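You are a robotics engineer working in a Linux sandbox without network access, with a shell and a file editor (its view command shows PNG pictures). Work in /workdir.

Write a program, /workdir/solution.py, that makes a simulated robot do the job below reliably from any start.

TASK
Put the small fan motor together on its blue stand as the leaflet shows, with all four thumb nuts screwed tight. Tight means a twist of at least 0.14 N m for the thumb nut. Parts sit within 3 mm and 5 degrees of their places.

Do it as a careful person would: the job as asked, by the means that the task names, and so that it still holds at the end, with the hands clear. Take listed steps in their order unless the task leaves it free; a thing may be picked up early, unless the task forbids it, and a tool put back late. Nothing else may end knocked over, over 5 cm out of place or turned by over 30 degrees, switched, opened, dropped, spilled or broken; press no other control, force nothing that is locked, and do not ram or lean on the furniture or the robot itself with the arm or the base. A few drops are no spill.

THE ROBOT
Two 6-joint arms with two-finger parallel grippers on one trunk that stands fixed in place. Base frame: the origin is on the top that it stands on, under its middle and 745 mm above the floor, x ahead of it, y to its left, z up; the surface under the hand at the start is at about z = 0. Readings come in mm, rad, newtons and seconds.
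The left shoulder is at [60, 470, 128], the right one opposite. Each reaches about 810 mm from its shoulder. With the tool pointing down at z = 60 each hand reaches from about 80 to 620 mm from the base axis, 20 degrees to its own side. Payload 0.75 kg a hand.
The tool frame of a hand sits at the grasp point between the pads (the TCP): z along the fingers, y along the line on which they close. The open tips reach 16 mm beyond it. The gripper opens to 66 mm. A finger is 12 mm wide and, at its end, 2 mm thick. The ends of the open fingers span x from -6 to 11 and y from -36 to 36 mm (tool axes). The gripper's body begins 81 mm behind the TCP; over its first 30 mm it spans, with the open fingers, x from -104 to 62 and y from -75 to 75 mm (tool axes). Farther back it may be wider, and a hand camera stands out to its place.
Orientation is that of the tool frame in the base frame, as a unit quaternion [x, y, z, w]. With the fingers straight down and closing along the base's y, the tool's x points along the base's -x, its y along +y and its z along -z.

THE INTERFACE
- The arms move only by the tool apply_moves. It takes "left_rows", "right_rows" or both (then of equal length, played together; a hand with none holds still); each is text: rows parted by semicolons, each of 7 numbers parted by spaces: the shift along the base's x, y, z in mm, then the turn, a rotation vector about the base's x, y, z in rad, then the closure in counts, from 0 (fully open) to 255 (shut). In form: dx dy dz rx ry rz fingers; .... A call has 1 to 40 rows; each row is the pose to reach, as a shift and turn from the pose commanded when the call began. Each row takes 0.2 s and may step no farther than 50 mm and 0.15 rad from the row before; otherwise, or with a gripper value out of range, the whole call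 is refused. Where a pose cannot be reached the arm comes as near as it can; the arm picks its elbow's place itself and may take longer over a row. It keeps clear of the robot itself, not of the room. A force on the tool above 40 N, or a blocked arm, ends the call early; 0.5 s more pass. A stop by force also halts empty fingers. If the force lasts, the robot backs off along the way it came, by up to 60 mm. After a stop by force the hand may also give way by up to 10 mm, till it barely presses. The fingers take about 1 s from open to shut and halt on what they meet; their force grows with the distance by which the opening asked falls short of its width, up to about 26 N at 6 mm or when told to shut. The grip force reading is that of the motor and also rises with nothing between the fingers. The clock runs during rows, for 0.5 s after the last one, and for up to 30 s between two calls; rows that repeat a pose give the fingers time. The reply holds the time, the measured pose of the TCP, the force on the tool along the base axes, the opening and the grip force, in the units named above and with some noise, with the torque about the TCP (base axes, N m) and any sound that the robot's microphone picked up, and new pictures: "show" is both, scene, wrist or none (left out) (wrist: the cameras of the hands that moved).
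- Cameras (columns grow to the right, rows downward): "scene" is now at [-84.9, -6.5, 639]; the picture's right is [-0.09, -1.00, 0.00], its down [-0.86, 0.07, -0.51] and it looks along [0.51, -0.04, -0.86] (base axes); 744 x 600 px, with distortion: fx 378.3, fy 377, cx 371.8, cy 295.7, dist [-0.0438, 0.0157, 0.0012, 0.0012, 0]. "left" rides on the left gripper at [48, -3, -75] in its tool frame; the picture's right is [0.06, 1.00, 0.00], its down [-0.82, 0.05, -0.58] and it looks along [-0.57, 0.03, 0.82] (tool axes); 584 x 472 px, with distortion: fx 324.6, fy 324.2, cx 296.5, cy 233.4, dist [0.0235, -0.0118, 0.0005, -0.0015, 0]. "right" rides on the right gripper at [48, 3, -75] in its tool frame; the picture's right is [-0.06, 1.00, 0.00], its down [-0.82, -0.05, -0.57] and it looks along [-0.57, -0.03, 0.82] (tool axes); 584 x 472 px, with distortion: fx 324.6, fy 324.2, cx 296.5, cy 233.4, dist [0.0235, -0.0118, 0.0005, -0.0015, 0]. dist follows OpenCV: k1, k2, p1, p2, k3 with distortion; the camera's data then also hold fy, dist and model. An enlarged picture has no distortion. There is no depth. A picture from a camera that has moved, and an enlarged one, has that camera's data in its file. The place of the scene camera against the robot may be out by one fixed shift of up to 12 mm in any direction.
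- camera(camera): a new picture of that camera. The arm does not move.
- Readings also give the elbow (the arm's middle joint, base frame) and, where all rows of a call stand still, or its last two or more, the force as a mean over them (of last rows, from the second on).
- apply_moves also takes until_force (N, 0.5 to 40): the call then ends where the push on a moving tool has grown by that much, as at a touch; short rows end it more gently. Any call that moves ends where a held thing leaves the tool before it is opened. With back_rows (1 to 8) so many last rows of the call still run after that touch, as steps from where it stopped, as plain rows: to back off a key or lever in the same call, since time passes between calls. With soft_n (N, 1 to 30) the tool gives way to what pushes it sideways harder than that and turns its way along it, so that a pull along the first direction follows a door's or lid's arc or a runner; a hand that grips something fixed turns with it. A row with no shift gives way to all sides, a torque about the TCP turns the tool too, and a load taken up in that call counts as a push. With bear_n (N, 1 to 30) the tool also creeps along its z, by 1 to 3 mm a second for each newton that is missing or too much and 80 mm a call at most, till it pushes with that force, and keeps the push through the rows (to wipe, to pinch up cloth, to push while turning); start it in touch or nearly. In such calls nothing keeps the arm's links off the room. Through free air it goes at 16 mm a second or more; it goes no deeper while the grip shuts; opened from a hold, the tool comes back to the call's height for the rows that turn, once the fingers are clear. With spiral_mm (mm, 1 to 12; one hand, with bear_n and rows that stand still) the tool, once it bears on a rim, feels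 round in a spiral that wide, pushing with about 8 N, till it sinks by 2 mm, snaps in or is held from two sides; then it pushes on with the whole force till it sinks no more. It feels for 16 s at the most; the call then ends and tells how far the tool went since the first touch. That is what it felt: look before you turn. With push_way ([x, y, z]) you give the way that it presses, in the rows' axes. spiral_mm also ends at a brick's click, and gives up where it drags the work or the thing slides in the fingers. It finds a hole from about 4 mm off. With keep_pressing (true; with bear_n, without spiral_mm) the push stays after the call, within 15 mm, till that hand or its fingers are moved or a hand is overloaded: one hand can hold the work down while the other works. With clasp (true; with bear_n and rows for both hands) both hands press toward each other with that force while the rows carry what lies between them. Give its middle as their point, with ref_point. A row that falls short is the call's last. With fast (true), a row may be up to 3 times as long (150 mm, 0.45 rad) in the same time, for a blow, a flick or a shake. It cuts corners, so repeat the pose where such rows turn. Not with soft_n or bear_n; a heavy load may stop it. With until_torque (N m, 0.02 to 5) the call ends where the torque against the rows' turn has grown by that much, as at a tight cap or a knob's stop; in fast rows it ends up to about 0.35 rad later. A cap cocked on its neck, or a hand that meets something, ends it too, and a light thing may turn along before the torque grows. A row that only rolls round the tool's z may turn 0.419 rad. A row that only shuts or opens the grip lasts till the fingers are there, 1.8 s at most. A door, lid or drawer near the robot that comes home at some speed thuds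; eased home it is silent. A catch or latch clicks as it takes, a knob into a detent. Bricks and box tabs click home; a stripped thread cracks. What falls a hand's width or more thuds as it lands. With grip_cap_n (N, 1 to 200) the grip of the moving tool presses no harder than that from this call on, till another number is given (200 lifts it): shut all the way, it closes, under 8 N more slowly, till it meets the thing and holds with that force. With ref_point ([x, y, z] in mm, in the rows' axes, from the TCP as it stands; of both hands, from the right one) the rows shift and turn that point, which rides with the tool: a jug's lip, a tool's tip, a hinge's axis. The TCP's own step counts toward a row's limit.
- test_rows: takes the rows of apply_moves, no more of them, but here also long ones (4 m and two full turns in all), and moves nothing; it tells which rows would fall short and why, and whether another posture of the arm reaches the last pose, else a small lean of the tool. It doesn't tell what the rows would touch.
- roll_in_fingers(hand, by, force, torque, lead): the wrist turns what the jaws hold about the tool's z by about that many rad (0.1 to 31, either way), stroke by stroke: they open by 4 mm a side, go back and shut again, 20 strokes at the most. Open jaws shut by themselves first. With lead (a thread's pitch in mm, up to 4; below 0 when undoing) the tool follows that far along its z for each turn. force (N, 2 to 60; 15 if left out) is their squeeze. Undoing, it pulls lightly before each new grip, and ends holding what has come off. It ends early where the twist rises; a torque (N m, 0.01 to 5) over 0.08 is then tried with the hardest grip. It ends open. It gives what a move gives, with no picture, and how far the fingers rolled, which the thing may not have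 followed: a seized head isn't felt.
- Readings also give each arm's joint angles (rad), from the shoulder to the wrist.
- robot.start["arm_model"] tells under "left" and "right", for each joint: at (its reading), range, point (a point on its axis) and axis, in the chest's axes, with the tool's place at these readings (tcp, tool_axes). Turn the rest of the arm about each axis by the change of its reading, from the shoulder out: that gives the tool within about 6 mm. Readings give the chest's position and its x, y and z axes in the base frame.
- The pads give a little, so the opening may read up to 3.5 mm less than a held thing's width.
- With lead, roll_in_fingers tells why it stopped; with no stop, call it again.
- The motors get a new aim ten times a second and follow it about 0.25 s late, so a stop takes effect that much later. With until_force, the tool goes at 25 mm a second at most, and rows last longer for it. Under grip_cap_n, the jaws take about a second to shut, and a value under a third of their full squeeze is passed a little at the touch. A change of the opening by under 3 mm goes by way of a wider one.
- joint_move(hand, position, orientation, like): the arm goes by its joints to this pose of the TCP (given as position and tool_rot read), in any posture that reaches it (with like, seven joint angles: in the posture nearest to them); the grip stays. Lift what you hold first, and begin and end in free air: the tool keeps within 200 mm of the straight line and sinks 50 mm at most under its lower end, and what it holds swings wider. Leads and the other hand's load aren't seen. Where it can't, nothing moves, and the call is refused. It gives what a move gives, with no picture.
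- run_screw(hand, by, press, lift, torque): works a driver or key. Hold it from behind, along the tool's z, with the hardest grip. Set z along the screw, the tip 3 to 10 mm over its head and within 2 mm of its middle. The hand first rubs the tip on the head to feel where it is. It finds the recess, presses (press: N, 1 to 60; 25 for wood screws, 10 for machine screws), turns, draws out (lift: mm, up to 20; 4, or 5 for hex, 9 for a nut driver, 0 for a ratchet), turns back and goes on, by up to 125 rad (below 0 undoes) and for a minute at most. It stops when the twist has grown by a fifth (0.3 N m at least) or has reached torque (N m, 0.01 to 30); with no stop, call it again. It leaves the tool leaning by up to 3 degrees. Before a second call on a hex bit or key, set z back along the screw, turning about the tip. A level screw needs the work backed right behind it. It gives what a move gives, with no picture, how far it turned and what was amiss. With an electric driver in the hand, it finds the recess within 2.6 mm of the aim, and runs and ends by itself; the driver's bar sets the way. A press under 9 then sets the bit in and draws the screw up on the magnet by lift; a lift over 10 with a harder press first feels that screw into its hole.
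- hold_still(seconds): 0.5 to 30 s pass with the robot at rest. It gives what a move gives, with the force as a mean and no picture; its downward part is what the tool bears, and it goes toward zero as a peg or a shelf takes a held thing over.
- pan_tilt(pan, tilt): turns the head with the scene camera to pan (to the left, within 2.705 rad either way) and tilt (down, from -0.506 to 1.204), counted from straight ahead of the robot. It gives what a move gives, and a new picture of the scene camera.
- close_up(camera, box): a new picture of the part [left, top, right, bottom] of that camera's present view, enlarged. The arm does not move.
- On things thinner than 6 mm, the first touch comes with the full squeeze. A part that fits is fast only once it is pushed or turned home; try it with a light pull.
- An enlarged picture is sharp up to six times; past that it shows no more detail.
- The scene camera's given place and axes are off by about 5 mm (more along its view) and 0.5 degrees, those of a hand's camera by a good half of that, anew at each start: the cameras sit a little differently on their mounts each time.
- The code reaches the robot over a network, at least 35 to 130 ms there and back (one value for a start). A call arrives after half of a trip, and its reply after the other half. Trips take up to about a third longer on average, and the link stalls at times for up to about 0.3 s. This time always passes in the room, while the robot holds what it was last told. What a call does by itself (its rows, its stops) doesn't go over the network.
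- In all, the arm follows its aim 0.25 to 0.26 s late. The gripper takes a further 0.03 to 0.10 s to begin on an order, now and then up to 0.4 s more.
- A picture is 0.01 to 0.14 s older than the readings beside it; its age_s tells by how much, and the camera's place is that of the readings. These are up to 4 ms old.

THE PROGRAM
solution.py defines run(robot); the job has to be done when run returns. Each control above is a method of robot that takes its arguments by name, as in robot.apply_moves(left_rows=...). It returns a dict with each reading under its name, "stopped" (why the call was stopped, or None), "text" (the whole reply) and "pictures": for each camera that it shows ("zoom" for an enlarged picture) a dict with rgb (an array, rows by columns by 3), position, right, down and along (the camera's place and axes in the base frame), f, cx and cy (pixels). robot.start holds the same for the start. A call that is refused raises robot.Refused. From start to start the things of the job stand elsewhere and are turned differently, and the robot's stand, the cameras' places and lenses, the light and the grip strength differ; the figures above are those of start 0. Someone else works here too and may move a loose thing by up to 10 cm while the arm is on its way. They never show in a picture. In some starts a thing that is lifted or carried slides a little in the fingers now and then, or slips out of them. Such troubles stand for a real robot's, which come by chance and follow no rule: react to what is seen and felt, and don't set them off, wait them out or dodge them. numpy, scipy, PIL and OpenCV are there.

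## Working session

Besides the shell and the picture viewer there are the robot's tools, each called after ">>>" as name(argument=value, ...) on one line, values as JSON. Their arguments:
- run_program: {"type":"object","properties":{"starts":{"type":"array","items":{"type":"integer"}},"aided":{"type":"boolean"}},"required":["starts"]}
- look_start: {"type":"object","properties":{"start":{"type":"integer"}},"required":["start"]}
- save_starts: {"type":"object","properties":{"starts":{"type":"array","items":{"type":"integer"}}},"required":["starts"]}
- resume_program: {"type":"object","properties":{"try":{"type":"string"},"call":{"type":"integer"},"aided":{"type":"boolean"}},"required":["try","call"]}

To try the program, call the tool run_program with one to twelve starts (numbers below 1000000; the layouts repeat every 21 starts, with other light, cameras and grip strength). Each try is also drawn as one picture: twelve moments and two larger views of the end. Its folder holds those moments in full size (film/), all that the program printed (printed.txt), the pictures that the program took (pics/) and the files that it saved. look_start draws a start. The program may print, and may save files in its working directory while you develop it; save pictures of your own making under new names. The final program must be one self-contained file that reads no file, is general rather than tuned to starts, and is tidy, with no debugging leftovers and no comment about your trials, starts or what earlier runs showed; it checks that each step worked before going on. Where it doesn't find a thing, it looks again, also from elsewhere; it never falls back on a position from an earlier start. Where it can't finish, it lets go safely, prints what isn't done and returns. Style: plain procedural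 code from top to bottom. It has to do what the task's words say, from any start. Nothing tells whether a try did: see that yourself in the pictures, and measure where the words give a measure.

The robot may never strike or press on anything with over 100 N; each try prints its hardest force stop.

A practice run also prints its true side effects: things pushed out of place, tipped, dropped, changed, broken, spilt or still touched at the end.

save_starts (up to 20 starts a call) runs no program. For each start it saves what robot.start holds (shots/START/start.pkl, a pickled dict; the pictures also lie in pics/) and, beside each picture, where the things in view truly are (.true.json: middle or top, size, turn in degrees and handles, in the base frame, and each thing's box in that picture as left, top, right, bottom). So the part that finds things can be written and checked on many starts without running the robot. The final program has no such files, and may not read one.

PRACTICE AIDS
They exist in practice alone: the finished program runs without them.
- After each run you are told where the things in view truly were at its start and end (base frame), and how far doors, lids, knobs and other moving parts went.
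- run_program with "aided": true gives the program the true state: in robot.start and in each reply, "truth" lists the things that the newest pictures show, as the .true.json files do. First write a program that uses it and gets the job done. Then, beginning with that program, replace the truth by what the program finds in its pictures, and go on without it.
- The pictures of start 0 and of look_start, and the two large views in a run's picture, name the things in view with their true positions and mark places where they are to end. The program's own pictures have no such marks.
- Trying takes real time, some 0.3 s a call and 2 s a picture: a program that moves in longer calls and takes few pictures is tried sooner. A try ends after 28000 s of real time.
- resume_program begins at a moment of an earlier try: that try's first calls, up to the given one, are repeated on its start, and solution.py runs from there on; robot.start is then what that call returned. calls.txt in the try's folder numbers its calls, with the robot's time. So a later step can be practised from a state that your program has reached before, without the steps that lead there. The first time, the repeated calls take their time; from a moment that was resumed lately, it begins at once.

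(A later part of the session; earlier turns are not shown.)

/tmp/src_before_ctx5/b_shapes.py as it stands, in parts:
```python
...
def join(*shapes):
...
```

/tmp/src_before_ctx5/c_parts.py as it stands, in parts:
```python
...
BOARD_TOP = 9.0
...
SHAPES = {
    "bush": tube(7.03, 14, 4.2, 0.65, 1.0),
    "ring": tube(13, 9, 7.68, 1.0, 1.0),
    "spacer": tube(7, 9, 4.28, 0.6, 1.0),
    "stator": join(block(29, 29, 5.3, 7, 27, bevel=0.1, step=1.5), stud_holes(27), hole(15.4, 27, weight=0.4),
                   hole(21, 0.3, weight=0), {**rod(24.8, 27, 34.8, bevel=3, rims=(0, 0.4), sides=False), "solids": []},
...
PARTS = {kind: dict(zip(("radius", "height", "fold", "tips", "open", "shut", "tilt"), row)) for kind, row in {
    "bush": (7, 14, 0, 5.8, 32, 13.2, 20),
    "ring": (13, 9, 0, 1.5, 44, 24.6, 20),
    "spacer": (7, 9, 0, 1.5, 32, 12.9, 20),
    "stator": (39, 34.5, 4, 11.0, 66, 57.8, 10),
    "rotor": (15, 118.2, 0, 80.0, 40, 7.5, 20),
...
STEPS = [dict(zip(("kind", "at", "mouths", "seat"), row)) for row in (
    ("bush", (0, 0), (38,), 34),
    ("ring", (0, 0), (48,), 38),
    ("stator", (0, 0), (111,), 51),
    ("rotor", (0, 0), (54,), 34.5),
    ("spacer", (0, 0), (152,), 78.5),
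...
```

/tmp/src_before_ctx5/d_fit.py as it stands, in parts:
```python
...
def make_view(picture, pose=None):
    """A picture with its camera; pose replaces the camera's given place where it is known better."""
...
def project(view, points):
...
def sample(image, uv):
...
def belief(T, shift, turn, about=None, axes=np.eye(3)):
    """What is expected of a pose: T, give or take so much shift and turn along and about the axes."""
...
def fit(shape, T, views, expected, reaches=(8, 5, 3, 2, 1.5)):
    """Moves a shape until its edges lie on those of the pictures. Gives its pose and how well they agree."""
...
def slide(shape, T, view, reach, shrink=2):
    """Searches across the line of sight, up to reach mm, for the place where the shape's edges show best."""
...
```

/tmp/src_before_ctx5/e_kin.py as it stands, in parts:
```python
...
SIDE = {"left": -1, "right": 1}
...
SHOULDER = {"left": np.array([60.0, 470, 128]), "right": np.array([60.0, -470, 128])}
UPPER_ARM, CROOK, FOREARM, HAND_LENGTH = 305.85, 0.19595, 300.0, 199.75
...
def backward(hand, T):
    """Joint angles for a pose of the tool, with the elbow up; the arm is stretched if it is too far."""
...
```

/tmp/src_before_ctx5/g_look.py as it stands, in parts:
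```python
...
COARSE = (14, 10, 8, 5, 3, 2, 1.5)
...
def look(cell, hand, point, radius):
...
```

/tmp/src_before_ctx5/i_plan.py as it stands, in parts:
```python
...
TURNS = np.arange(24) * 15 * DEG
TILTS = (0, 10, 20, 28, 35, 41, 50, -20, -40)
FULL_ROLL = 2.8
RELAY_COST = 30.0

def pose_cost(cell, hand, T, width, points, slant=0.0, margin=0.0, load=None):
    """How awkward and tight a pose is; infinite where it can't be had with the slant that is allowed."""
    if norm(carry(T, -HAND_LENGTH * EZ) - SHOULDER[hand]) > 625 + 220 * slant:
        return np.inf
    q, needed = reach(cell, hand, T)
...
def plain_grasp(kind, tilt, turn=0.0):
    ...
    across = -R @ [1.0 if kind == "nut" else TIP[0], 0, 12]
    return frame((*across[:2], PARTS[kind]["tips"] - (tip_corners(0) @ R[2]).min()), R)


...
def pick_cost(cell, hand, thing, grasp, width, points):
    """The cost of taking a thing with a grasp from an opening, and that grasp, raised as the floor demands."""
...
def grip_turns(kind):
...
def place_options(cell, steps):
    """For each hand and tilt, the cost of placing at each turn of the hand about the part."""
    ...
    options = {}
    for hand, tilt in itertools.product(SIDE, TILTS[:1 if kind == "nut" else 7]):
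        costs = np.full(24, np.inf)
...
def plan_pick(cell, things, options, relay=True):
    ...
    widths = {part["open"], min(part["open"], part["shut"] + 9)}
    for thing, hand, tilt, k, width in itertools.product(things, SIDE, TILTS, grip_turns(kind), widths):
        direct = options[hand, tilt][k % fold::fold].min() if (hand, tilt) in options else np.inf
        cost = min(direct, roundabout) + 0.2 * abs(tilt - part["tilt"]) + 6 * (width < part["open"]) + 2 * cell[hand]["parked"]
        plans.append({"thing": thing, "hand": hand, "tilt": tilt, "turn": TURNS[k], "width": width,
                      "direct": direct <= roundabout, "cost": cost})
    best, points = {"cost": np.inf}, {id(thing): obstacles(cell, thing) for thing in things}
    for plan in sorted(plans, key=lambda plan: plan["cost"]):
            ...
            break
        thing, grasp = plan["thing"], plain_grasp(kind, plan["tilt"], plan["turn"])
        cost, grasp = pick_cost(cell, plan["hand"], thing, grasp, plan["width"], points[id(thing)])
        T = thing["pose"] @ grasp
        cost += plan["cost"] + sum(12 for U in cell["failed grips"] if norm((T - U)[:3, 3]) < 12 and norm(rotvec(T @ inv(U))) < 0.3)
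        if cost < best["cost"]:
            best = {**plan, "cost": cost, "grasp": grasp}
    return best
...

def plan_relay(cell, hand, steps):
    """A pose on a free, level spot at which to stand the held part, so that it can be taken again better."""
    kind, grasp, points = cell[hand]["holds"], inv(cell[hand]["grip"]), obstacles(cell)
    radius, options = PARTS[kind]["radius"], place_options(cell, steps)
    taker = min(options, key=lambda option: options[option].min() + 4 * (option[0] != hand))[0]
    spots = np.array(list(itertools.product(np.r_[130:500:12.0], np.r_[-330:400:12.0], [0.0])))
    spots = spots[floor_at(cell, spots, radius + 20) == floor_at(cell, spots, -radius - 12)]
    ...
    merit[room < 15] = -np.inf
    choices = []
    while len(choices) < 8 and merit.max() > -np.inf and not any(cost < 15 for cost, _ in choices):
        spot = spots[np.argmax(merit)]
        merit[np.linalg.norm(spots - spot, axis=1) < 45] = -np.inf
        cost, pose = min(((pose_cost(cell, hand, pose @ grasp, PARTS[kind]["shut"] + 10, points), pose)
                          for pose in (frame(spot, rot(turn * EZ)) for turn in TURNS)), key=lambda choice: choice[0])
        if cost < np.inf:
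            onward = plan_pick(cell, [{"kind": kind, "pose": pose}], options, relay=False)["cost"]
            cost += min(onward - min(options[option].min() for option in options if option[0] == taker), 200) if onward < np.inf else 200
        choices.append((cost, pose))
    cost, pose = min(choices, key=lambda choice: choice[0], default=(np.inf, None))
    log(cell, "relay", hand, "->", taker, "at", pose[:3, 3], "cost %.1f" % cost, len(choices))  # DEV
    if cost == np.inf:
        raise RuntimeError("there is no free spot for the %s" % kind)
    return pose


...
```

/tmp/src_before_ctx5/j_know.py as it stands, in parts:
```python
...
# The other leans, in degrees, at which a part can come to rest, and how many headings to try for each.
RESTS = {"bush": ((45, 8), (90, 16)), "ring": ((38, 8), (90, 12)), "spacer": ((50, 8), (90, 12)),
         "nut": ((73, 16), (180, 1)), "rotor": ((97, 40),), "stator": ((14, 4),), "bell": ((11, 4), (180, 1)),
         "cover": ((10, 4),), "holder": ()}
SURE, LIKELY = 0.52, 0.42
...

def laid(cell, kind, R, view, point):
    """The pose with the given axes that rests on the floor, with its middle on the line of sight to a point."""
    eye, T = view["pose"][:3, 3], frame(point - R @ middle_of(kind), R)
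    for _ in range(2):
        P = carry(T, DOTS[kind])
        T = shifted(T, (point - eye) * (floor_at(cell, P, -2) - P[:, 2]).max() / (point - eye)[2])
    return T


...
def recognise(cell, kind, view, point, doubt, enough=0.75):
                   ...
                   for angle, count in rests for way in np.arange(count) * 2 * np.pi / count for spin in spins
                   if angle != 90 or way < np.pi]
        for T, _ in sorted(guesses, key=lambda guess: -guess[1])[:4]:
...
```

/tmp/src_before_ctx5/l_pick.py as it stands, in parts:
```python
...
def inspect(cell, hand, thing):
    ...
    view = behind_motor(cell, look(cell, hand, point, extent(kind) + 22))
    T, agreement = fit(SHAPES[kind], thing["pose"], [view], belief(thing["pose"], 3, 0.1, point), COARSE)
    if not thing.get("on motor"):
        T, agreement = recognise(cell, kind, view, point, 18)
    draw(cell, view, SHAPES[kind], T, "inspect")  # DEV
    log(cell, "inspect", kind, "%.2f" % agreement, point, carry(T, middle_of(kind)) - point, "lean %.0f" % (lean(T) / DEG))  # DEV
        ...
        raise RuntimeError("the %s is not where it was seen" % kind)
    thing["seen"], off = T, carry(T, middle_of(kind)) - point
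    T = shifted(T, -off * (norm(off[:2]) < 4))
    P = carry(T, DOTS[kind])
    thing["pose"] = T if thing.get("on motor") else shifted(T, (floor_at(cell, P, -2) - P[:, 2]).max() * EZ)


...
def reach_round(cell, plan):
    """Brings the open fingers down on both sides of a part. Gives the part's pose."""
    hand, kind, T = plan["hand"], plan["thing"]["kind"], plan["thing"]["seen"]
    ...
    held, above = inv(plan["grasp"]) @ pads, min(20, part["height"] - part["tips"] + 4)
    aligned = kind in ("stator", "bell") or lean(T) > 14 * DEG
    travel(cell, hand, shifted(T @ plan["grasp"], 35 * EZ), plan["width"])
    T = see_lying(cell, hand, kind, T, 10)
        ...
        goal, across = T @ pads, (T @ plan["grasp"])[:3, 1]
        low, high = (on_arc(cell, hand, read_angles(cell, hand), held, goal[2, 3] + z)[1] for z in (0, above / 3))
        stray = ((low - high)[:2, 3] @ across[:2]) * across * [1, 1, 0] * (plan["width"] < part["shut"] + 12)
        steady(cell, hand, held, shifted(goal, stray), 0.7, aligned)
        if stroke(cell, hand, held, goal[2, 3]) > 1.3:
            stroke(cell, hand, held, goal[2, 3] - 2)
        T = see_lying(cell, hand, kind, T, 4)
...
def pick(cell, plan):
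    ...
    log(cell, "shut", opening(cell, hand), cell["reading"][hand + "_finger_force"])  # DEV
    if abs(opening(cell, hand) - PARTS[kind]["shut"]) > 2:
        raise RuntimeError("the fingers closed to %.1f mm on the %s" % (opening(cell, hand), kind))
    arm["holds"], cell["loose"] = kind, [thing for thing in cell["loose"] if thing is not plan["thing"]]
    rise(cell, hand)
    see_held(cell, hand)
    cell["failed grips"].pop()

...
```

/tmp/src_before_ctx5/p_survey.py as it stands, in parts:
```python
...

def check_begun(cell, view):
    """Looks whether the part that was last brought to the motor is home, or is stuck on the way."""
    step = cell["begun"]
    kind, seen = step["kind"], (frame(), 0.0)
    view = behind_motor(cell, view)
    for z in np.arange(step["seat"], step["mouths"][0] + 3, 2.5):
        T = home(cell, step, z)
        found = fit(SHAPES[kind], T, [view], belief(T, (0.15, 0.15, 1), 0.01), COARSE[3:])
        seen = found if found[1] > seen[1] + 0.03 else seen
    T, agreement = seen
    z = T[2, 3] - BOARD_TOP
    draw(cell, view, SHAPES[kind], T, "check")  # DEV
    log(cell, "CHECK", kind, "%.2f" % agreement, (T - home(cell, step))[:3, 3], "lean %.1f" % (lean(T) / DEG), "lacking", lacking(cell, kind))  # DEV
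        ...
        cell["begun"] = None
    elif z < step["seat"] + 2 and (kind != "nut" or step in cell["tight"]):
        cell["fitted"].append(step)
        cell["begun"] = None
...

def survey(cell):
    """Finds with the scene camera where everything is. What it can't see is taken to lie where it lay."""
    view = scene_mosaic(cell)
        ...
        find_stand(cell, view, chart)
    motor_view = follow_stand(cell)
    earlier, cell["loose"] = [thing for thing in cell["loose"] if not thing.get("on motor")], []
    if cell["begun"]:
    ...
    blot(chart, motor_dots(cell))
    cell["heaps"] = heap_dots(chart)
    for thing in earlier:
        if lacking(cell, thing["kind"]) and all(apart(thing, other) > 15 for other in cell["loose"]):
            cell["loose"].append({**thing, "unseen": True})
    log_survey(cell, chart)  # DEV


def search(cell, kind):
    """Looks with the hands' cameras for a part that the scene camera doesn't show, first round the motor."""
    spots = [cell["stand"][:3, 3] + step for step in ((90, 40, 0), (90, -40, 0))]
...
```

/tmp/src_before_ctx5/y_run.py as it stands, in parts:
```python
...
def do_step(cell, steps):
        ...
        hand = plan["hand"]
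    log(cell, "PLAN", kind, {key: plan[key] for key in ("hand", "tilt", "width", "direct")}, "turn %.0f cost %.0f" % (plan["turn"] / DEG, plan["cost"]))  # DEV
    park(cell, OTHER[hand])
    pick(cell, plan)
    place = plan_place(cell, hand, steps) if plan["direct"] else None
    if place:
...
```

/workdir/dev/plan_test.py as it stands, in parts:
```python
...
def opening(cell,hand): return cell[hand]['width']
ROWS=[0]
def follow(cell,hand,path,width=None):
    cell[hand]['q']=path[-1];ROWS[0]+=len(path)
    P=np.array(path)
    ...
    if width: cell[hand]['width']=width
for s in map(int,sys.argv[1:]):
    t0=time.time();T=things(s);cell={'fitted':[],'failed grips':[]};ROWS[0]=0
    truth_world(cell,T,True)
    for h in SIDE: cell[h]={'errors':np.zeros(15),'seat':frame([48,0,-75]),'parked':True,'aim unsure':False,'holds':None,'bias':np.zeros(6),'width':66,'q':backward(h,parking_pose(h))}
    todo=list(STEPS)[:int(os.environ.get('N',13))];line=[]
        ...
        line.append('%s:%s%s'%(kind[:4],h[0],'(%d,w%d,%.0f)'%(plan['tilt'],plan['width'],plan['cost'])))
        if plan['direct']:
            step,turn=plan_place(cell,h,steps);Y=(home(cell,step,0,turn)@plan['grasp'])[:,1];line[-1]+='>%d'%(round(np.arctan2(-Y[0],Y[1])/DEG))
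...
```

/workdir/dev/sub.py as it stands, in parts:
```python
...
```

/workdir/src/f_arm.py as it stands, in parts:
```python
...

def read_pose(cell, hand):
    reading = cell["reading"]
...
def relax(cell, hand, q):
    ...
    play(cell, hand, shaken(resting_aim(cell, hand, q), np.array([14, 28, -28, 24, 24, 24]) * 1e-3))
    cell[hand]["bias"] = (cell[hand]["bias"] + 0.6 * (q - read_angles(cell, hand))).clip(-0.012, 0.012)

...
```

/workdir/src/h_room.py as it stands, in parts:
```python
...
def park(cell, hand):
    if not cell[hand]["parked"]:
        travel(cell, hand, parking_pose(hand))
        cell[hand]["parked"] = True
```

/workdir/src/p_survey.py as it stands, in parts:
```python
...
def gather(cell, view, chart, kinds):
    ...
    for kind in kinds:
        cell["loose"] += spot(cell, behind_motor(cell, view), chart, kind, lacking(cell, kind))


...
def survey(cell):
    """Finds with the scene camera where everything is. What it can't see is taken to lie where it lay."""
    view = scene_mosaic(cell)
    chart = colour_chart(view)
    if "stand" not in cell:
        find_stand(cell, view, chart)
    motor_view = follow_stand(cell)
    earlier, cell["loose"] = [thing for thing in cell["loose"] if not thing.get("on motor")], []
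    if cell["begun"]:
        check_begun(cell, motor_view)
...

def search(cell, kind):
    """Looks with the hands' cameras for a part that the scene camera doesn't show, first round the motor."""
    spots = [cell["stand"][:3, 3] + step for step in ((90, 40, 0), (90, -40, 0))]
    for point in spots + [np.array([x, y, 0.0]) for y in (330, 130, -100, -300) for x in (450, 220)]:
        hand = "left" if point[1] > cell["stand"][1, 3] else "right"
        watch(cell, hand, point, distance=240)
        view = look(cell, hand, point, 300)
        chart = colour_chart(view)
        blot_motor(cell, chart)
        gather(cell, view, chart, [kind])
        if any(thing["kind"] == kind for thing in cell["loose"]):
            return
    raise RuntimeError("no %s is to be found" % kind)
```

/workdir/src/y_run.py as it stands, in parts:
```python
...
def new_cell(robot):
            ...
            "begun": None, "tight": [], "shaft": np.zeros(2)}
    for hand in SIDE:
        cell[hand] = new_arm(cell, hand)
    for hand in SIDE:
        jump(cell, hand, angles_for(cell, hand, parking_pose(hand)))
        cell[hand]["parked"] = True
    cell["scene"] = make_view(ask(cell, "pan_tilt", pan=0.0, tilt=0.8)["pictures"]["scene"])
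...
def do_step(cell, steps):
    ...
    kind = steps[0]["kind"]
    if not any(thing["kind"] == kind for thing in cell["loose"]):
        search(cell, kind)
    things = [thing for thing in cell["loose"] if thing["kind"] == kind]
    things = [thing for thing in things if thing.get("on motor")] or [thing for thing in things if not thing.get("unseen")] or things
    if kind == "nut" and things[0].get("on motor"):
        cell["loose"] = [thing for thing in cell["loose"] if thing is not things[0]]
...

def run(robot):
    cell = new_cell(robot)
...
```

```bash
cd /workdir && python3 - <<'E'
import re,glob,numpy as np
B=[]
for s in (0,1,3,4,7):
    for l in open('runs/025_start%d/printed.txt'%s):
        m=re.search(r'bias \[([^]]*)\]',l)
        if m: B.append([float(x) for x in m.group(1).split()])
print(np.percentile(B,[0,2,50,98,100],axis=0).round(1))
E
cat > /tmp/e2.py <<'E'
exec(open('dev/sub.py').read())
sub('src/i_plan.py',
'''TILTS = (0, 10, 20, 28, 35, 41, 50, -20, -40)
''','''TILTS = (0, 10, 20, 28, 35, 41, 50, -20, -40)
OVERTURNED_TILTS = (140, -130)
''',
'''    return frame((*across[:2], PARTS[kind]["tips"] - (tip_corners(0) @ R[2]).min()), R)
''','''    return frame((*across[:2], PARTS[kind]["tips"] + (across[2] + 4 if R[2, 2] > 0 else -(tip_corners(0) @ R[2]).min())), R)


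def rough_grasp(thing, tilt, turn):
    """A grasp that heeds only where a leaning thing lies, and not how."""
    kind, T = thing["kind"], thing["pose"]
    tips, foot = PARTS[kind]["tips"], carry(T, DOTS[kind])[:, 2].min()
    x, y, z = carry(T, (tips + 4) * EZ)
    return inv(T) @ frame((x, y, max(foot + 1.5, z - 8) - tips)) @ plain_grasp(kind, tilt, turn + heading(T))
''',
'''    if norm(carry(T, -HAND_LENGTH * EZ) - SHOULDER[hand]) > 625 + 220 * slant:
''','''    wrist = carry(T, -HAND_LENGTH * EZ) - SHOULDER[hand]
    if norm(wrist) > 615 + 220 * slant or norm(wrist[:2]) < 135:
''',
'''    for thing, hand, tilt, k, width in itertools.product(things, SIDE, TILTS, grip_turns(kind), widths):
        direct = options[hand, tilt][k % fold::fold].min() if (hand, tilt) in options else np.inf
        cost = min(direct, roundabout) + 0.2 * abs(tilt - part["tilt"]) + 6 * (width < part["open"]) + 2 * cell[hand]["parked"]
        plans.append({"thing": thing, "hand": hand, "tilt": tilt, "turn": TURNS[k], "width": width,
                      "direct": direct <= roundabout, "cost": cost})
''','''    for thing, hand, tilt, k, width in itertools.product(things, SIDE, TILTS + OVERTURNED_TILTS, grip_turns(kind), widths):
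        direct = options[hand, tilt][k % fold::fold].min() if (hand, tilt) in options else np.inf
        cost = 0.2 * abs(tilt - part["tilt"]) + 6 * (width < part["open"]) + 2 * cell[hand]["parked"]
        plan = {"thing": thing, "hand": hand, "width": width}
        plan.update(tilt=tilt, turn=TURNS[k])  # DEV
        plans.append({**plan, "grasp": plain_grasp(kind, tilt, TURNS[k]), "cost": cost + min(direct, roundabout),
                      "way": "direct" if direct <= roundabout else "relay"})
        if 14 * DEG < lean(thing["pose"]) and (not part["fold"] or lean(thing["pose"]) < 60 * DEG):
            plans.append({**plan, "grasp": rough_grasp(thing, tilt, TURNS[k]), "way": "rough",
                          "cost": cost + roundabout + RELAY_COST + 20 * abs(np.sin(TURNS[k]))})
''',
'''        thing, grasp = plan["thing"], plain_grasp(kind, plan["tilt"], plan["turn"])
        cost, grasp = pick_cost(cell, plan["hand"], thing, grasp, plan["width"], points[id(thing)])
''','''        thing = plan["thing"]
        cost, grasp = pick_cost(cell, plan["hand"], thing, plan["grasp"], plan["width"], points[id(thing)])
''',
'''        if cost < best["cost"]:
            best = {**plan''','''        if cost < best["cost"] and keeps_clear(cell, plan["hand"], T):
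            best = {**plan''',
'''def plan_relay(cell, hand, steps):
    """A pose on a free, level spot at which to stand the held part, so that it can be taken again better."""
    kind, grasp, points = cell[hand]["holds"], inv(cell[hand]["grip"]), obstacles(cell)
    radius, options = PARTS[kind]["radius"], place_options(cell, steps)
    taker = min(options, key=lambda option: options[option].min() + 4 * (option[0] != hand))[0]
    spots =''','''def free_spots(cell, hand, taker, points):
    """Level spots with room for the held part, which its hand and the next one can reach; the best first."""
    radius, chosen = PARTS[cell[hand]["holds"]]["radius"], []
    spots =''',
'''    choices = []
    while len(choices) < 8 and merit.max() > -np.inf and not any(cost < 15 for cost, _ in choices):
        spot = spots[np.argmax(merit)]
        merit[np.linalg.norm(spots - spot, axis=1) < 45] = -np.inf
        cost, pose = min(((pose_cost(cell, hand, pose @ grasp, PARTS[kind]["shut"] + 10, points), pose)
                          for pose in (frame(spot, rot(turn * EZ)) for turn in TURNS)), key=lambda choice: choice[0])
        if cost < np.inf:
            onward = plan_pick(cell, [{"kind": kind, "pose": pose}], options, relay=False)["cost"]
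            cost += min(onward - min(options[option].min() for option in options if option[0] == taker), 200) if onward < np.inf else 200
        choices.append((cost, pose))
    cost, pose = min(choices, key=lambda choice: choice[0], default=(np.inf, None))
    log(cell, "relay", hand, "->", taker, "at", pose[:3, 3], "cost %.1f" % cost, len(choices))  # DEV
    if cost == np.inf:
        raise RuntimeError("there is no free spot for the %s" % kind)
    return pose
''','''    while len(chosen) < 10 and merit.max() > -np.inf:
        chosen.append(spots[np.argmax(merit)])
        merit[np.linalg.norm(spots - chosen[-1], axis=1) < 45] = -np.inf
    return chosen


def plan_relay(cell, hand, steps):
    """Where to stand the held part so that it can be taken again better; on its side, if the hand can't right it."""
    kind, grasp, points = cell[hand]["holds"], inv(cell[hand]["grip"]), obstacles(cell)
    options, best = place_options(cell, steps), (np.inf, frame())
    taker = min(options, key=lambda option: options[option].min() + 4 * (option[0] != hand))
    tilt, rest, grasps = np.arctan2(-grasp[2, 0], -grasp[2, 2]) / DEG, frame(), [grasp]
    if not -44 < tilt < 54:
        R = rot(np.sign(tilt) * np.pi / 2 * EY) @ rot(np.arctan2(grasp[0, 1], grasp[1, 1]) * EZ)
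        rest = frame(-(DOTS[kind] @ R[2]).min() * EZ, R)
        grasps.append(turned(grasp, (tilt - np.clip(tilt, -40, 50)) * DEG * grasp[:3, 1], carry(grasp, PADS)))
    for spot in free_spots(cell, hand, taker[0], points):
        cost, pose = min(((sum(pose_cost(cell, hand, pose @ each, opening(cell, hand) + 10, points) for each in grasps), pose)
                          for pose in (frame(spot, rot(turn * EZ)) @ rest for turn in TURNS)), key=lambda choice: choice[0])
        if cost < best[0] and len(grasps) == 1:
            onward = plan_pick(cell, [{"kind": kind, "pose": pose}], options, relay=False)["cost"]
            cost += onward - options[taker].min() if onward < np.inf else 200
        best = min(best, (cost, pose), key=lambda choice: choice[0])
        if best[0] < 15:
            break
    log(cell, "relay", hand, "->", taker, "at", best[1][:3, 3], "tilt %.0f cost %.1f" % (tilt, best[0]))  # DEV
    if best[0] == np.inf:
        raise RuntimeError("there is no free spot for the %s" % kind)
    return best[1]
''')
sub('src/j_know.py',
'''    eye, T = view["pose"][:3, 3], frame(point - R @ middle_of(kind), R)
    for _ in range(2):
        P = carry(T, DOTS[kind])
        T = shifted(T, (point - eye) * (floor_at(cell, P, -2) - P[:, 2]).max() / (point - eye)[2])
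    return T
''','''    sight, P = point - view["pose"][:3, 3], (DOTS[kind] - middle_of(kind)) @ R.T
    middles = point + np.outer(np.r_[125:-2:-1] - P[:, 2].min() - point[2], sight / sight[2])
    feet = middles + P[:, 2].min() * EZ
    middle = middles[np.argmax(feet[:, 2] < floor_at(cell, feet))]
    for _ in range(2):
        middle = middle + sight / sight[2] * sunk(cell, middle + P)
    return frame(middle - R @ middle_of(kind), R)
''','''def laid(cell,''','''def sunk(cell, points):
    """By how much points have to be raised to rest on the floor; what is under a high ledge lies beside it."""
    return min(10.0, (floor_at(cell, points, -2) - points[:, 2]).max())


def laid(cell,''',
'''"stator": ((14, 4),), "bell": ((11, 4), (180, 1)),
         "cover": ((10, 4),), "holder": ()}''','''"stator": ((14, 4), (90, 16)),
         "bell": ((11, 4), (89, 16), (180, 1)), "cover": ((10, 4),), "holder": ()}''',
'''                   if angle != 90 or way < np.pi]''','''                   if (angle != 90 or way < np.pi) and not (spin and 80 < angle < 100)]''')
sub('src/l_pick.py',
'''    P = carry(T, DOTS[kind])
    thing["pose"] = T if thing.get("on motor") else shifted(T, (floor_at(cell, P, -2) - P[:, 2]).max() * EZ)
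''','''    depth = sunk(cell, carry(T, DOTS[kind]))
    thing["pose"] = shifted(T, depth * (abs(depth) < 8 and not thing.get("on motor")) * EZ)
''',
'''    if abs(opening(cell, hand) - PARTS[kind]["shut"]) > 2:
''','''    if opening(cell, hand) < 4 or (abs(opening(cell, hand) - PARTS[kind]["shut"]) > 2 and plan["way"] != "rough"):
''',
'''    rise(cell, hand)
    see_held(cell, hand)
''','''    rise(cell, hand)
    see_held(cell, hand, anyhow=True)
''',
'''    see_held(cell, hand)
    poise(cell, hand, arm["grip"], T, 8, True)''','''    see_held(cell, hand, anyhow=True)
    poise(cell, hand, arm["grip"], T, 8, True)''',
'''    T, agreement = fit(SHAPES[kind], thing["pose"], [view], belief(thing["pose"], 3, 0.1, point), COARSE)
    if not thing.get("on motor"):
        T, agreement = recognise(cell, kind, view, point, 18)
''','''    T, agreement = track(SHAPES[kind], thing["pose"], view, belief(thing["pose"], 3, 0.1, point), 8)
    T, agreement = tidied(kind, T), agreement + 0.1 * (norm(carry(T, middle_of(kind)) - point) < 5)
    if not thing.get("on motor"):
        found = recognise(cell, kind, view, point, 18)
        T, agreement = found if found[1] > min(agreement, LIKELY) else (T, agreement)
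''')
sub('src/y_run.py',
'''            see_held(cell, hand)
''','''            see_held(cell, hand, anyhow=True)
''','("hand", "tilt", "width", "direct")','("hand", "tilt", "width", "way")',
'if plan["direct"] else None','if plan["way"] == "direct" and holds_squarely(cell, hand) else None')
E
python3 /tmp/e2.py
```

```text
[[ -3.1 -21.8 -19.1 -11.2 -17.6  -7.4]
 [ -1.9 -11.4  -5.3  -5.8  -5.5  -4.7]
 [ -0.1  -2.    0.2   0.4   0.    0.4]
 [  2.5   1.9  11.5   4.4   4.7   7.5]
 [  2.8   3.7  32.1   7.5  11.8  14.6]]
```

```bash
cd /workdir && cat > /tmp/e3.py <<'E'
exec(open('dev/sub.py').read())
sub('src/f_arm.py','clip(-0.012, 0.012)','clip(-0.016, 0.016)')
sub('src/j_know.py','(90, 16)), "ring": ((38, 8), (90, 12)), "spacer": ((50, 8), (90, 12))','(90, 9)), "ring": ((38, 8), (90, 7)), "spacer": ((50, 8), (90, 7))',
'((14, 4), (90, 16))','((14, 4), (90, 11))','(89, 16)','(90, 22)',
'if (angle != 90 or way < np.pi) and not (spin and 80 < angle < 100)]','if angle != 90 or not spin]')
sub('src/l_pick.py',
'''        low, high = (on_arc(cell, hand, read_angles(cell, hand), held, goal[2, 3] + z)[1] for z in (0, above / 3))
        stray = ((low - high)[:2, 3] @ across[:2]) * across * [1, 1, 0] * (plan["width"] < part["shut"] + 12)
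        steady(cell, hand, held, shifted(goal, stray), 0.7, aligned)
        if stroke(cell, hand, held, goal[2, 3]) > 1.3:
''','''        rates = on_arc(cell, hand, read_angles(cell, hand), held, goal[2, 3])[2][:3, 1]
        stray = rates[:2] @ across[:2] / rates[2] * across * [1, 1, 0]
        stages = 1 + int(above * norm(stray) / (0.62 * room))
        for z in np.linspace(above, 0, stages + 1)[1:]:
            steady(cell, hand, held, shifted(goal, -(z + above / stages / 3 * (room < 12)) * stray), 0.7, aligned)
            short = stroke(cell, hand, held, goal[2, 3] + z)
        if short > 1.3:
''',
'''    aligned = kind in ("stator", "bell") or lean(T) > 14 * DEG
''','''    aligned, room = kind in ("stator", "bell") or lean(T) > 14 * DEG, plan["width"] - part["shut"]
''',
'''    """Brings the open fingers down on both sides of a part. Gives the part's pose."""''',
'''    """Brings the open fingers down on both sides of a part, in stages where the arc is slanted. Gives the part's pose."""''')
sub('src/p_survey.py',
'''def check_begun(cell, view):
    """Looks whether the part that was last brought to the motor is home, or is stuck on the way."""
    step = cell["begun"]
    kind, seen = step["kind"], (frame(), 0.0)
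    view = behind_motor(cell, view)
    for z in np.arange(step["seat"], step["mouths"][0] + 3, 2.5):
        T = home(cell, step, z)
        found = fit(SHAPES[kind], T, [view], belief(T, (0.15, 0.15, 1), 0.01), COARSE[3:])
        seen = found if found[1] > seen[1] + 0.03 else seen
    T, agreement = seen
    z = T[2, 3] - BOARD_TOP
''','''def check_begun(cell, view):
    """Looks whether the part that was last brought to the motor is home, or is stuck on the way."""
    step = cell["begun"]
    kind, seen = step["kind"], (frame(), 0.0)
    view = behind_motor(cell, view)
    for z in np.arange(step["seat"], step["mouths"][0] + 3, 2.5):
        T = home(cell, step, z)
        found = fit(SHAPES[kind], T, [view], belief(T, (0.15, 0.15, 1), 0.01), COARSE[3:])
        seen = found if found[1] > seen[1] + 0.03 else seen
    T, agreement = seen
''',
'''    elif z < step["seat"] + 2 and (kind != "nut" or step in cell["tight"]):
''','''    elif is_home(cell, step, T):
''',
'''def check_begun(cell, view):
''','''def is_home(cell, step, T):
    off, fold = inv(home(cell, step)) @ T, PARTS[step["kind"]]["fold"]
    return (norm(off[:2, 3]) < 2 and off[2, 3] < 2 and lean(off) < 4 * DEG and (step["kind"] != "nut" or step in cell["tight"])
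            and (not fold or abs(wrap(heading(off), 2 * np.pi / fold)) < 4 * DEG))


def check_begun(cell, view):
''',
'''def survey(cell):
''','''def portrait(cell, view):
    """The motor's picture at a pixel a mm, with a point on each pixel's line of sight."""
    points = carry(cell["stand"], 55 * EZ) + np.dstack(np.meshgrid(np.r_[-85:86], np.r_[-85:86], 0)) @ view["pose"][:3, :3].T
    return np.log(sample(cv2.blur(view["image"], (3, 3)), project(view, points)) + 15), points


def see_stray(cell, view, kind):
    """Looks for a part that has fallen on the motor, where its picture has changed. A large one may hang on the rods."""
    picture, points = portrait(cell, view)
    view, shape, size = behind_motor(cell, view), SHAPES[kind], PATCHES[kind][0]
    heat = cv2.blur(np.float32(opened(np.linalg.norm(picture - cell["portrait"], axis=2) > 0.15, 3)), (size, size))
    found = []
    while len(found) < 3 and heat.max() > 0.25:
        column, row = cv2.minMaxLoc(heat)[3]
        found.append(recognise(cell, kind, view, points[row, column], 36 if kind == "rotor" else size / 3))
        cv2.circle(heat, (column, row), size, 0, -1)
    if found and extent(kind) > 20:
        guesses = [slide(shape, cell["stand"] @ frame(z * EZ, rot(turn * EZ)), view, 15, 5)
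                   for z in range(50, 160, 18) for turn in TURNS[:6 if PARTS[kind]["fold"] else 1]]
        found += [fit(shape, T, [view], belief(T, 4, 0.2), COARSE) for T, _ in sorted(guesses, key=lambda guess: -guess[1])[:4]]
    T, agreement = max(found, key=lambda each: each[1], default=(frame(), 0))
    draw(cell, view, shape, T, "stray")  # DEV
    log(cell, "STRAY", kind, "%.2f" % agreement, carry(inv(cell["stand"]) @ T, middle_of(kind)), "lean %.0f" % (lean(T) / DEG))  # DEV
    return [{"kind": kind, "pose": T, "agreement": agreement}] * (agreement > 0.3)


def survey(cell):
''',
'''    cell["heaps"] = heap_dots(chart)
    for thing in earlier:
        if lacking(cell, thing["kind"]) and all(apart(thing, other) > 15 for other in cell["loose"]):
            cell["loose"].append({**thing, "unseen": True})
''','''    cell["heaps"] = heap_dots(chart)
    for thing in earlier:
        if lacking(cell, thing["kind"]) and all(apart(thing, other) > 15 for other in cell["loose"]):
            cell["loose"].append({**thing, "unseen": True})
    if len(cell["fitted"]) > fitted or "portrait" not in cell:
        cell["portrait"] = portrait(cell, motor_view)[0]
    elif lacking(cell, next_steps(cell)[0]["kind"]):
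        cell["loose"] += see_stray(cell, motor_view, next_steps(cell)[0]["kind"])
''',
'''    motor_view = follow_stand(cell)
''','''    motor_view, fitted = follow_stand(cell), len(cell["fitted"])
''')
E
python3 /tmp/e3.py; ls runs/025_start5/d | grep -E "stand|cell" | head -8;  ls runs/025_start6/d | grep -E "stand|cell" | head -9
```

```text
0005.4_cell.pkl
0005.4_stand.jpg
0005.4_stand.pkl
0056.4_cell.pkl
0056.4_stand.jpg
0056.4_stand.pkl
0103.0_cell.pkl
0103.0_stand.jpg
0004.9_cell.pkl
0004.9_stand.jpg
0004.9_stand.pkl
0055.4_cell.pkl
0055.4_stand.jpg
0055.4_stand.pkl
0114.5_cell.pkl
0114.5_stand.jpg
0114.5_stand.pkl
```

```bash
cd /workdir && cat > dev/chk.py <<'E'
import glob,sys,collections
D=collections.defaultdict(lambda:([],[]))
for run in sys.argv[1:]:
  for f in sorted(glob.glob('runs/%s_*/printed.txt'%run)):
    n=0
    for l in open(f):
        w=l.replace('EMPTY','EMPTY ').split()
        if len(w)>3 and w[1]=='SURVEY': n=int(w[3])
        if len(w)>4 and w[0]=='EMPTY': D[w[3]][0].append(float(w[4]))
        elif len(w)>4 and w[1]=='CHECK': D[w[2]][1].append(float(w[3]))
for k,(e,p) in D.items(): print(k,'empty',sorted(e)[-5:],'present',sorted(p)[:7])
E
python3 dev/chk.py 025
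cat > /tmp/a.py <<'E'
exec(open('/workdir/dev/lib.py').read())
def log(c,*a): print(*a)
ims=[]
def draw(c,view,shape,T,n): ims.append(overlay(view,shape,T,2)[350:850,500:1000])
for s,t0,t1 in ((5,'0056.4','0103.0'),(6,'0055.4','0114.5')):
    d='/workdir/runs/025_start%d/d/'%s
    c0=pickle.load(open(d+t0+'_cell.pkl','rb'));c=pickle.load(open(d+t1+'_cell.pkl','rb'))
    c['portrait']=portrait(c0,loadview(d+t0+'_stand.pkl')[0])[0];v=loadview(d+t1+'_stand.pkl')[0]
    df=np.linalg.norm(portrait(c,v)[0]-c['portrait'],axis=2);print(np.percentile(df,[50,90,99]))
    ims.append(cv2.resize(cv2.cvtColor(np.uint8((df*600).clip(0,255)),cv2.COLOR_GRAY2BGR),(500,500)))
    see_stray(c,v,'bush')
cv2.imwrite('/workdir/view/a.jpg',cv2.resize(np.hstack(ims),None,fx=.7,fy=.7))
E
python3 /tmp/a.py
```

```text
bush empty [0.21, 0.22, 0.22, 0.23, 0.25] present [0.11, 0.16, 0.22, 0.53, 0.53, 0.55, 0.55]
ring empty [0.21, 0.22, 0.22, 0.23, 0.24] present [0.51, 0.54, 0.57, 0.63, 0.64, 0.67, 0.68]
stator empty [0.21, 0.22, 0.22, 0.22, 0.23] present [0.8, 0.8, 0.81, 0.82, 0.84, 0.84]
rotor empty [0.23, 0.24, 0.26, 0.27, 0.28] present [0.71, 0.71, 0.72, 0.73, 0.74, 0.74]
spacer empty [0.18, 0.18, 0.2, 0.22, 0.24] present [0.66, 0.66, 0.67, 0.7, 0.72]
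bell empty [0.14, 0.16, 0.16, 0.17, 0.19] present [0.86, 0.86, 0.87, 0.88, 0.89]
cover empty [0.14, 0.14, 0.14, 0.15, 0.16] present [0.68, 0.7, 0.7, 0.72, 0.74]
nut empty [0.09, 0.09, 0.1, 0.15, 0.15] present [0.62, 0.63, 0.63, 0.63, 0.63, 0.64, 0.64]
[0.01 0.03 0.41]
STRAY bush 0.60 [-3.97 -1.53 47.56] lean 54
[0.02 0.07 0.89]
STRAY bush 0.67 [-6.3  -1.53 46.76] lean 32
```

View /workdir/view/a.jpg

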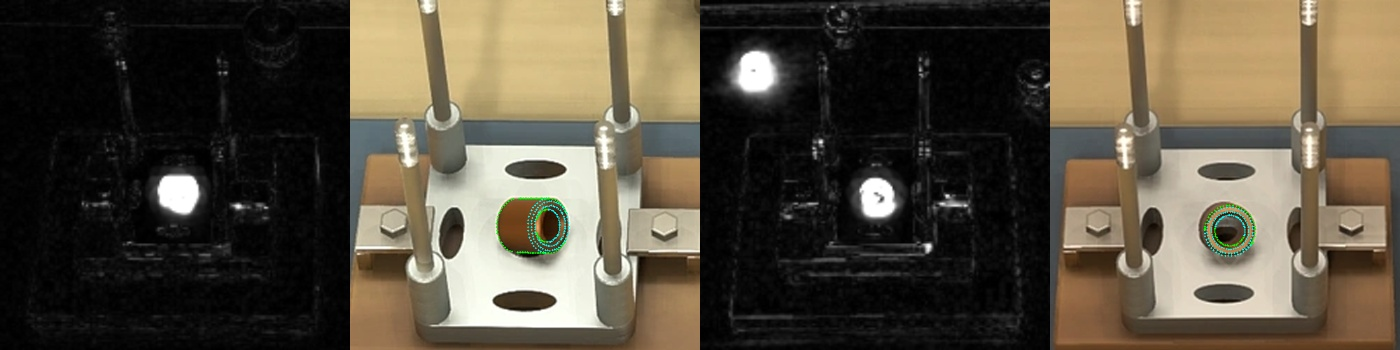

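```bash
cd /workdir && cat > /tmp/e4.py <<'E'
exec(open('dev/sub.py').read())
sub('src/i_plan.py','max(foot + 1.5, z - 8) - tips','max(foot + 1.5, z - min(8, 0.7 * PARTS[kind]["radius"])) - tips',
'TILTS = (0, 10, 20, 28, 35, 41, 50, -20, -40)','TILTS = (0, 10, 20, 28, 35, 41, 50, 58, -20, -40)','TILTS[:1 if kind == "nut" else 7]','TILTS[:{"nut": 1, "rotor": 8}.get(kind, 7)]',
'if not -44 < tilt < 54:','if not -44 < tilt < (45 if kind == "rotor" else 54):',
'''        plans.append({**plan, "grasp": plain_grasp(kind, tilt, TURNS[k]), "cost": cost + min(direct, roundabout),
                      "way": "direct" if direct <= roundabout else "relay"})
''','''        indirect = roundabout + RELAY_COST * (abs(tilt) > 54)
        plans.append({**plan, "grasp": plain_grasp(kind, tilt, TURNS[k]), "cost": cost + min(direct, indirect),
                      "way": "direct" if direct <= indirect else "relay"})
''')
sub('src/l_pick.py',
'''    if not thing.get("on motor"):
        found = recognise(cell, kind, view, point, 18)
        T, agreement = found if found[1] > min(agreement, LIKELY) else (T, agreement)
''','''    afresh = recognise(cell, kind, view, point, 18)
    if afresh[1] > max(LIKELY, agreement - 0.15):
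        T, agreement = afresh
''',
'''    thing["seen"], off = T, carry(T, middle_of(kind)) - point
    T = shifted(T, -off * (norm(off[:2]) < 4))
    depth = sunk(cell, carry(T, DOTS[kind]))
    thing["pose"] = shifted(T, depth * (abs(depth) < 8 and not thing.get("on motor")) * EZ)
''','''    thing["pose"] = thing["seen"] = T
    if not thing.get("on motor"):
        off = centre(thing) - point
        T = shifted(T, -off * (norm(off[:2]) < 4))
        depth = sunk(cell, carry(T, DOTS[kind]))
        thing["pose"] = shifted(T, depth * (abs(depth) < 9) * EZ)
''')
sub('src/p_survey.py',
'''"pose": T, "agreement": agreement}] * (agreement > 0.3)''','''"pose": T, "on motor": True}] * (agreement > 0.3)''',
'''        cell["loose"] += spot(cell, behind_motor(cell, view), chart, kind, lacking(cell, kind))
''','''        cell["loose"] += [thing for thing in spot(cell, behind_motor(cell, view), chart, kind, lacking(cell, kind))
                          if all(apart(thing, other) > 10 for other in cell["loose"])]
''',
'''    view = scene_mosaic(cell)
    chart = colour_chart(view)
''','''    if "stand" not in cell:
        cell["scene"] = make_view(ask(cell, "pan_tilt", pan=0.0, tilt=0.8)["pictures"]["scene"])
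    view = scene_mosaic(cell)
    chart = colour_chart(view)
''',
'''        watch(cell, hand, point, distance=240)
        view = look(cell, hand, point, 300)
        chart = colour_chart(view)
        blot_motor(cell, chart)
        gather(cell, view, chart, [kind])
        if any(thing["kind"] == kind for thing in cell["loose"]):
            return
    raise RuntimeError("no %s is to be found" % kind)
''','''        if lacking(cell, kind) and attempt(cell, watch, hand, point, 0.0, 240):
            view = look(cell, hand, point, 300)
            chart = colour_chart(view)
            blot_motor(cell, chart)
            gather(cell, view, chart, [kind])
            log_survey(cell, chart)  # DEV
''')
sub('src/f_arm.py','''def read_pose(cell, hand):''','''def attempt(cell, action, *arguments):
    """Tells whether an action went through without a setback."""
    try:
        action(cell, *arguments)
        return True
    except (RuntimeError, cell["robot"].Refused) as setback:
        log(cell, "TROUBLE", setback, where_raised())  # DEV
        print("Setback:", setback)
        return False


def read_pose(cell, hand):''')
sub('src/h_room.py','''    if not cell[hand]["parked"]:
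        travel(cell, hand, parking_pose(hand))
        cell[hand]["parked"] = True
''','''    if "heaps" not in cell:
        jump(cell, hand, angles_for(cell, hand, parking_pose(hand)))
    elif not cell[hand]["parked"]:
        travel(cell, hand, parking_pose(hand))
    cell[hand]["parked"] = True
''')
s=open('src/y_run.py').read()
s=s[:s.index('def run(robot):')]+'''def work(cell):
    """Looks how far the job has got, and does what comes next."""
    free_hands(cell)
    survey(cell)
    if len(cell["fitted"]) >= STOP: return  # DEV
    untrained = [hand for hand in SIDE if len(cell[hand]["sightings"]) < 3]
    for hand in untrained:
        calibrate(cell, hand)
    if next_steps(cell) and not untrained:
        do_step(cell, next_steps(cell))


def run(robot):
    cell, tries = new_cell(robot), [0] * len(STEPS)
    while next_steps(cell) and tries[len(cell["fitted"])] < 14:
        if len(cell["fitted"]) >= STOP: break  # DEV
        tries[len(cell["fitted"])] += 1
        attempt(cell, work)
    for _ in range(3):
        attempt(cell, free_hands)
    undone = [step["kind"] for step in STEPS if step not in cell["fitted"]]
    print("Not done: " + ", ".join(undone) if undone else "The motor is together and its four nuts are tight.")
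    print(" " * 3000)  # DEV
'''
open('src/y_run.py','w').write(s)
sub('src/y_run.py','''    for hand in SIDE:
        jump(cell, hand, angles_for(cell, hand, parking_pose(hand)))
        cell[hand]["parked"] = True
    cell["scene"] = make_view(ask(cell, "pan_tilt", pan=0.0, tilt=0.8)["pictures"]["scene"])
''','',
'''    if not any(thing["kind"] == kind for thing in cell["loose"]):
        search(cell, kind)
    things = [thing for thing in cell["loose"] if thing["kind"] == kind]
''','''    search(cell, kind)
    things = [thing for thing in cell["loose"] if thing["kind"] == kind]
    if not things:
        raise RuntimeError("no %s is to be found" % kind)
''','if kind == "nut" and things[0].get("on motor"):','if kind == "nut" and cell["begun"]:')
sub('dev/plan_test.py',"plan['direct']","plan['way']=='direct'","ROWS=[0]\n","ROWS=[0]\ndef keeps_clear(*a): return True\n")
E
python3 /tmp/e4.py && python3 dev/plan_test.py $(seq 0 10) > /tmp/p1.txt & sleep 1; python3 dev/plan_test.py $(seq 11 20) > /tmp/p2.txt; wait; cat /tmp/p1.txt /tmp/p2.txt | python3 -c "
import sys,re
for l in sys.stdin:
    parts=l.split('|');print(l.split()[0],l.split()[1],'relays',l.count('RELAY'),[p.strip()[-60:] for p in parts if re.search(r',([5-9]\d|\d\d\d)\)|NO PLAN|can.t|no free|RELAY \d\d\d|LIMIT|travel',p)])"
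```

```text
0 14.4s relays 2 ['nut:r(20,w38,93) RELAY 0.0', 'nut:r(0,w38,55)>-150 []']
1 13.6s relays 3 ['bush:l(50,w22,76)>30']
2 14.9s relays 2 ['nut:l(20,w38,94) RELAY 2.0', 'nut:r(0,w38,57)>-150 []']
3 12.5s relays 1 ['nut:r(0,w38,67)>-150 []']
4 12.9s relays 3 []
5 9.0s relays 2 []
6 11.3s relays 2 ['nut:l(10,w38,91) RELAY 2.0', 'nut:r(0,w38,57)>-150 []']
7 15.1s relays 3 ['nut:r(35,w38,95) RELAY 3.0', 'nut:r(0,w38,55)>-150 []']
8 11.8s relays 0 ['nut:l(0,w38,66)>90 []']
9 12.3s relays 2 []
10 11.1s relays 1 ['nut:r(0,w38,57)>-150 []']
11 11.7s relays 0 ['nut:r(0,w38,55)>-150 []']
12 11.9s relays 1 ['nut:r(20,w38,91) RELAY 0.0', 'nut:r(0,w38,55)>-150 []']
13 11.6s relays 1 ['nut:r(0,w38,59)>-150 []']
14 11.0s relays 0 [",6)>105 ['travel left to [105.3 -56.   62.9] room 10 z 323']"]
15 12.1s relays 1 [" z 323', 'travel left to [327.   95.  210.9] room 12 z 323']"]
16 13.2s relays 4 ['bush:l(10,w22,72) RELAY 5.6']
17 8.4s relays 2 []
18 10.4s relays 1 ['nut:r(0,w38,59)>-150 []']
19 12.6s relays 2 []
20 11.9s relays 2 []
```

```bash
cd /workdir && cat > dev/drop_test.py <<'E'
src=open('/workdir/dev/plan_test.py').read();exec(src[:src.index('for s in map')])
rng=np.random.default_rng(int(sys.argv[1]))
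CASES={'nutflip':(9,180,0),'nutflipM':(9,180,1),'nutlieM':(9,73,1),'rotor':(3,97,0),'bellflip':(5,180,0),'bushM':(0,54,1),'ringM':(1,25,1),'bush2M':(6,90,1),'spacerM':(4,40,1),'bushT':(0,90,2),'nutT':(9,73,2),'ringT':(7,0,2),'stator':(2,90,0)}
for name in sys.argv[2:]:
  n,ang,where_=CASES[name];res=[];t0=time.time()
  for trial in range(6):
    cell={'fitted':[],'failed grips':[]};truth_world(cell,things(int(rng.integers(21))),True)
    for h in SIDE: cell[h]={'errors':np.zeros(15),'seat':frame([48,0,-75]),'parked':True,'aim unsure':False,'holds':None,'bias':np.zeros(6),'width':66,'q':backward(h,parking_pose(h))}
    for st in STEPS[:n+1]: cell['loose'].pop([t['kind'] for t in cell['loose']].index(st['kind']))
    cell['fitted']=STEPS[:n];steps=next_steps(cell);kind=steps[0]['kind'];tree=cKDTree(obstacles(cell))
    while True:
        R=rot(rng.uniform(0,7)*EZ)@rot(ang*DEG*EY);m=cell['stand'][:3,3]+rng.uniform(-1,1,3)*[(150,150,0),(5,5,0) if n<2 else (30,30,0),(50,65,0)][where_]
        fl=floor_at(cell,m[None]+200*EZ)[0]
        if (fl>40)!=(where_==1) or (fl>10)!=(where_>0): continue
        P=(DOTS[kind]-middle_of(kind))@R.T;m[2]=fl-P[:,2].min()
        if tree.query(P+m)[0].min()>(8 if where_==0 else 1.5) or (n<2 and where_==1): break
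    th={'kind':kind,'pose':frame(m-R@middle_of(kind),R)};cell['loose'].append(th);line=[]
    try:
      for _ in range(5):
        plan=plan_pick(cell,[th],place_options(cell,steps))
        if plan['cost']==np.inf: line.append('NOPLAN%s'%(centre(th)-cell['stand'][:3,3]).round());break
        h=plan['hand'];watch(cell,h,centre(th));line.append('%s%d'%(plan['way'][:2],plan['tilt']))
        if plan['way']=='direct': break
        cell['loose']=[t for t in cell['loose'] if t is not th];cell[h].update(holds=kind,grip=squared(kind,inv(plan['grasp'])),width=PARTS[kind]['shut'])
        P=plan_relay(cell,h,steps);cell[h]['holds']=None
        if kind=='nut' and lean(P)>1: P=tidied(kind,P);P=turned(P,-17*DEG*P[:3,1],carry(P,13*EZ))
        th={'kind':kind,'pose':tidied(kind,P)};cell['loose'].append(th)
    except RuntimeError as e: line.append(str(e))
    res.append('>'.join(line))
  print(name,'%.0fs'%(time.time()-t0),' | '.join(res),flush=True)
E
python3 dev/drop_test.py 0 nutflip nutflipM nutlieM rotor bellflip stator > /tmp/p1.txt 2>&1 & python3 dev/drop_test.py 0 bushM ringM bush2M spacerM bushT nutT ringT > /tmp/p2.txt 2>&1; wait; cat /tmp/p1.txt /tmp/p2.txt
```

```text
nutflip 11s ro0>there is no free spot for the nut | ro0>there is no free spot for the nut | ro0>there is no free spot for the nut | ro10>there is no free spot for the nut | ro10>there is no free spot for the nut | ro10>there is no free spot for the nut
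nutflipM 13s ro10>there is no free spot for the nut | ro20>there is no free spot for the nut | ro10>there is no free spot for the nut | ro20>there is no free spot for the nut | ro10>there is no free spot for the nut | ro10>there is no free spot for the nut
nutlieM 12s ro10>di0 | ro10>di0 | ro10>re41>di0 | re35>di0 | re20>di0 | re28>di0
rotor 3s ro20>di50 | di58 | di58 | di58 | NOPLAN[-129.   84.    4.] | NOPLAN[-141. -130.    4.]
bellflip 1s re140>di41 | re140>di50 | re140>di41 | re140>di41 | re140>di41 | re140>di41
stator 1s NOPLAN[-104.  148.   29.] | NOPLAN[-146. -116.   20.] | re-130>di35 | NOPLAN[132. -44.  29.] | re140>di35 | di41
bushM 3s di35 | NOPLAN[ 1.  2. 47.] | di35 | NOPLAN[-3.  4. 47.] | NOPLAN[-5. -4. 47.] | NOPLAN[ 1. -1. 47.]
ringM 7s di35 | di35 | di35 | di41 | di50 | di41
bush2M 13s ro20>di50 | ro10>di50 | ro20>di50 | ro20>di50 | ro20>di50 | di35
spacerM 5s di20 | di10 | di35 | di20 | di20 | di20
bushT 8s ro10>re50>di35 | NOPLAN[-36. -24.  23.] | di35 | ro20>di50 | di41 | ro20>di50
nutT 10s re35>di0 | ro28>di0 | ro20>re41>di0 | re50>di0 | re41>di0 | ro28>di0
ringT 4s di28 | NOPLAN[38. 13. 20.] | di20 | di20 | di28 | NOPLAN[-33.  42.  20.]
```

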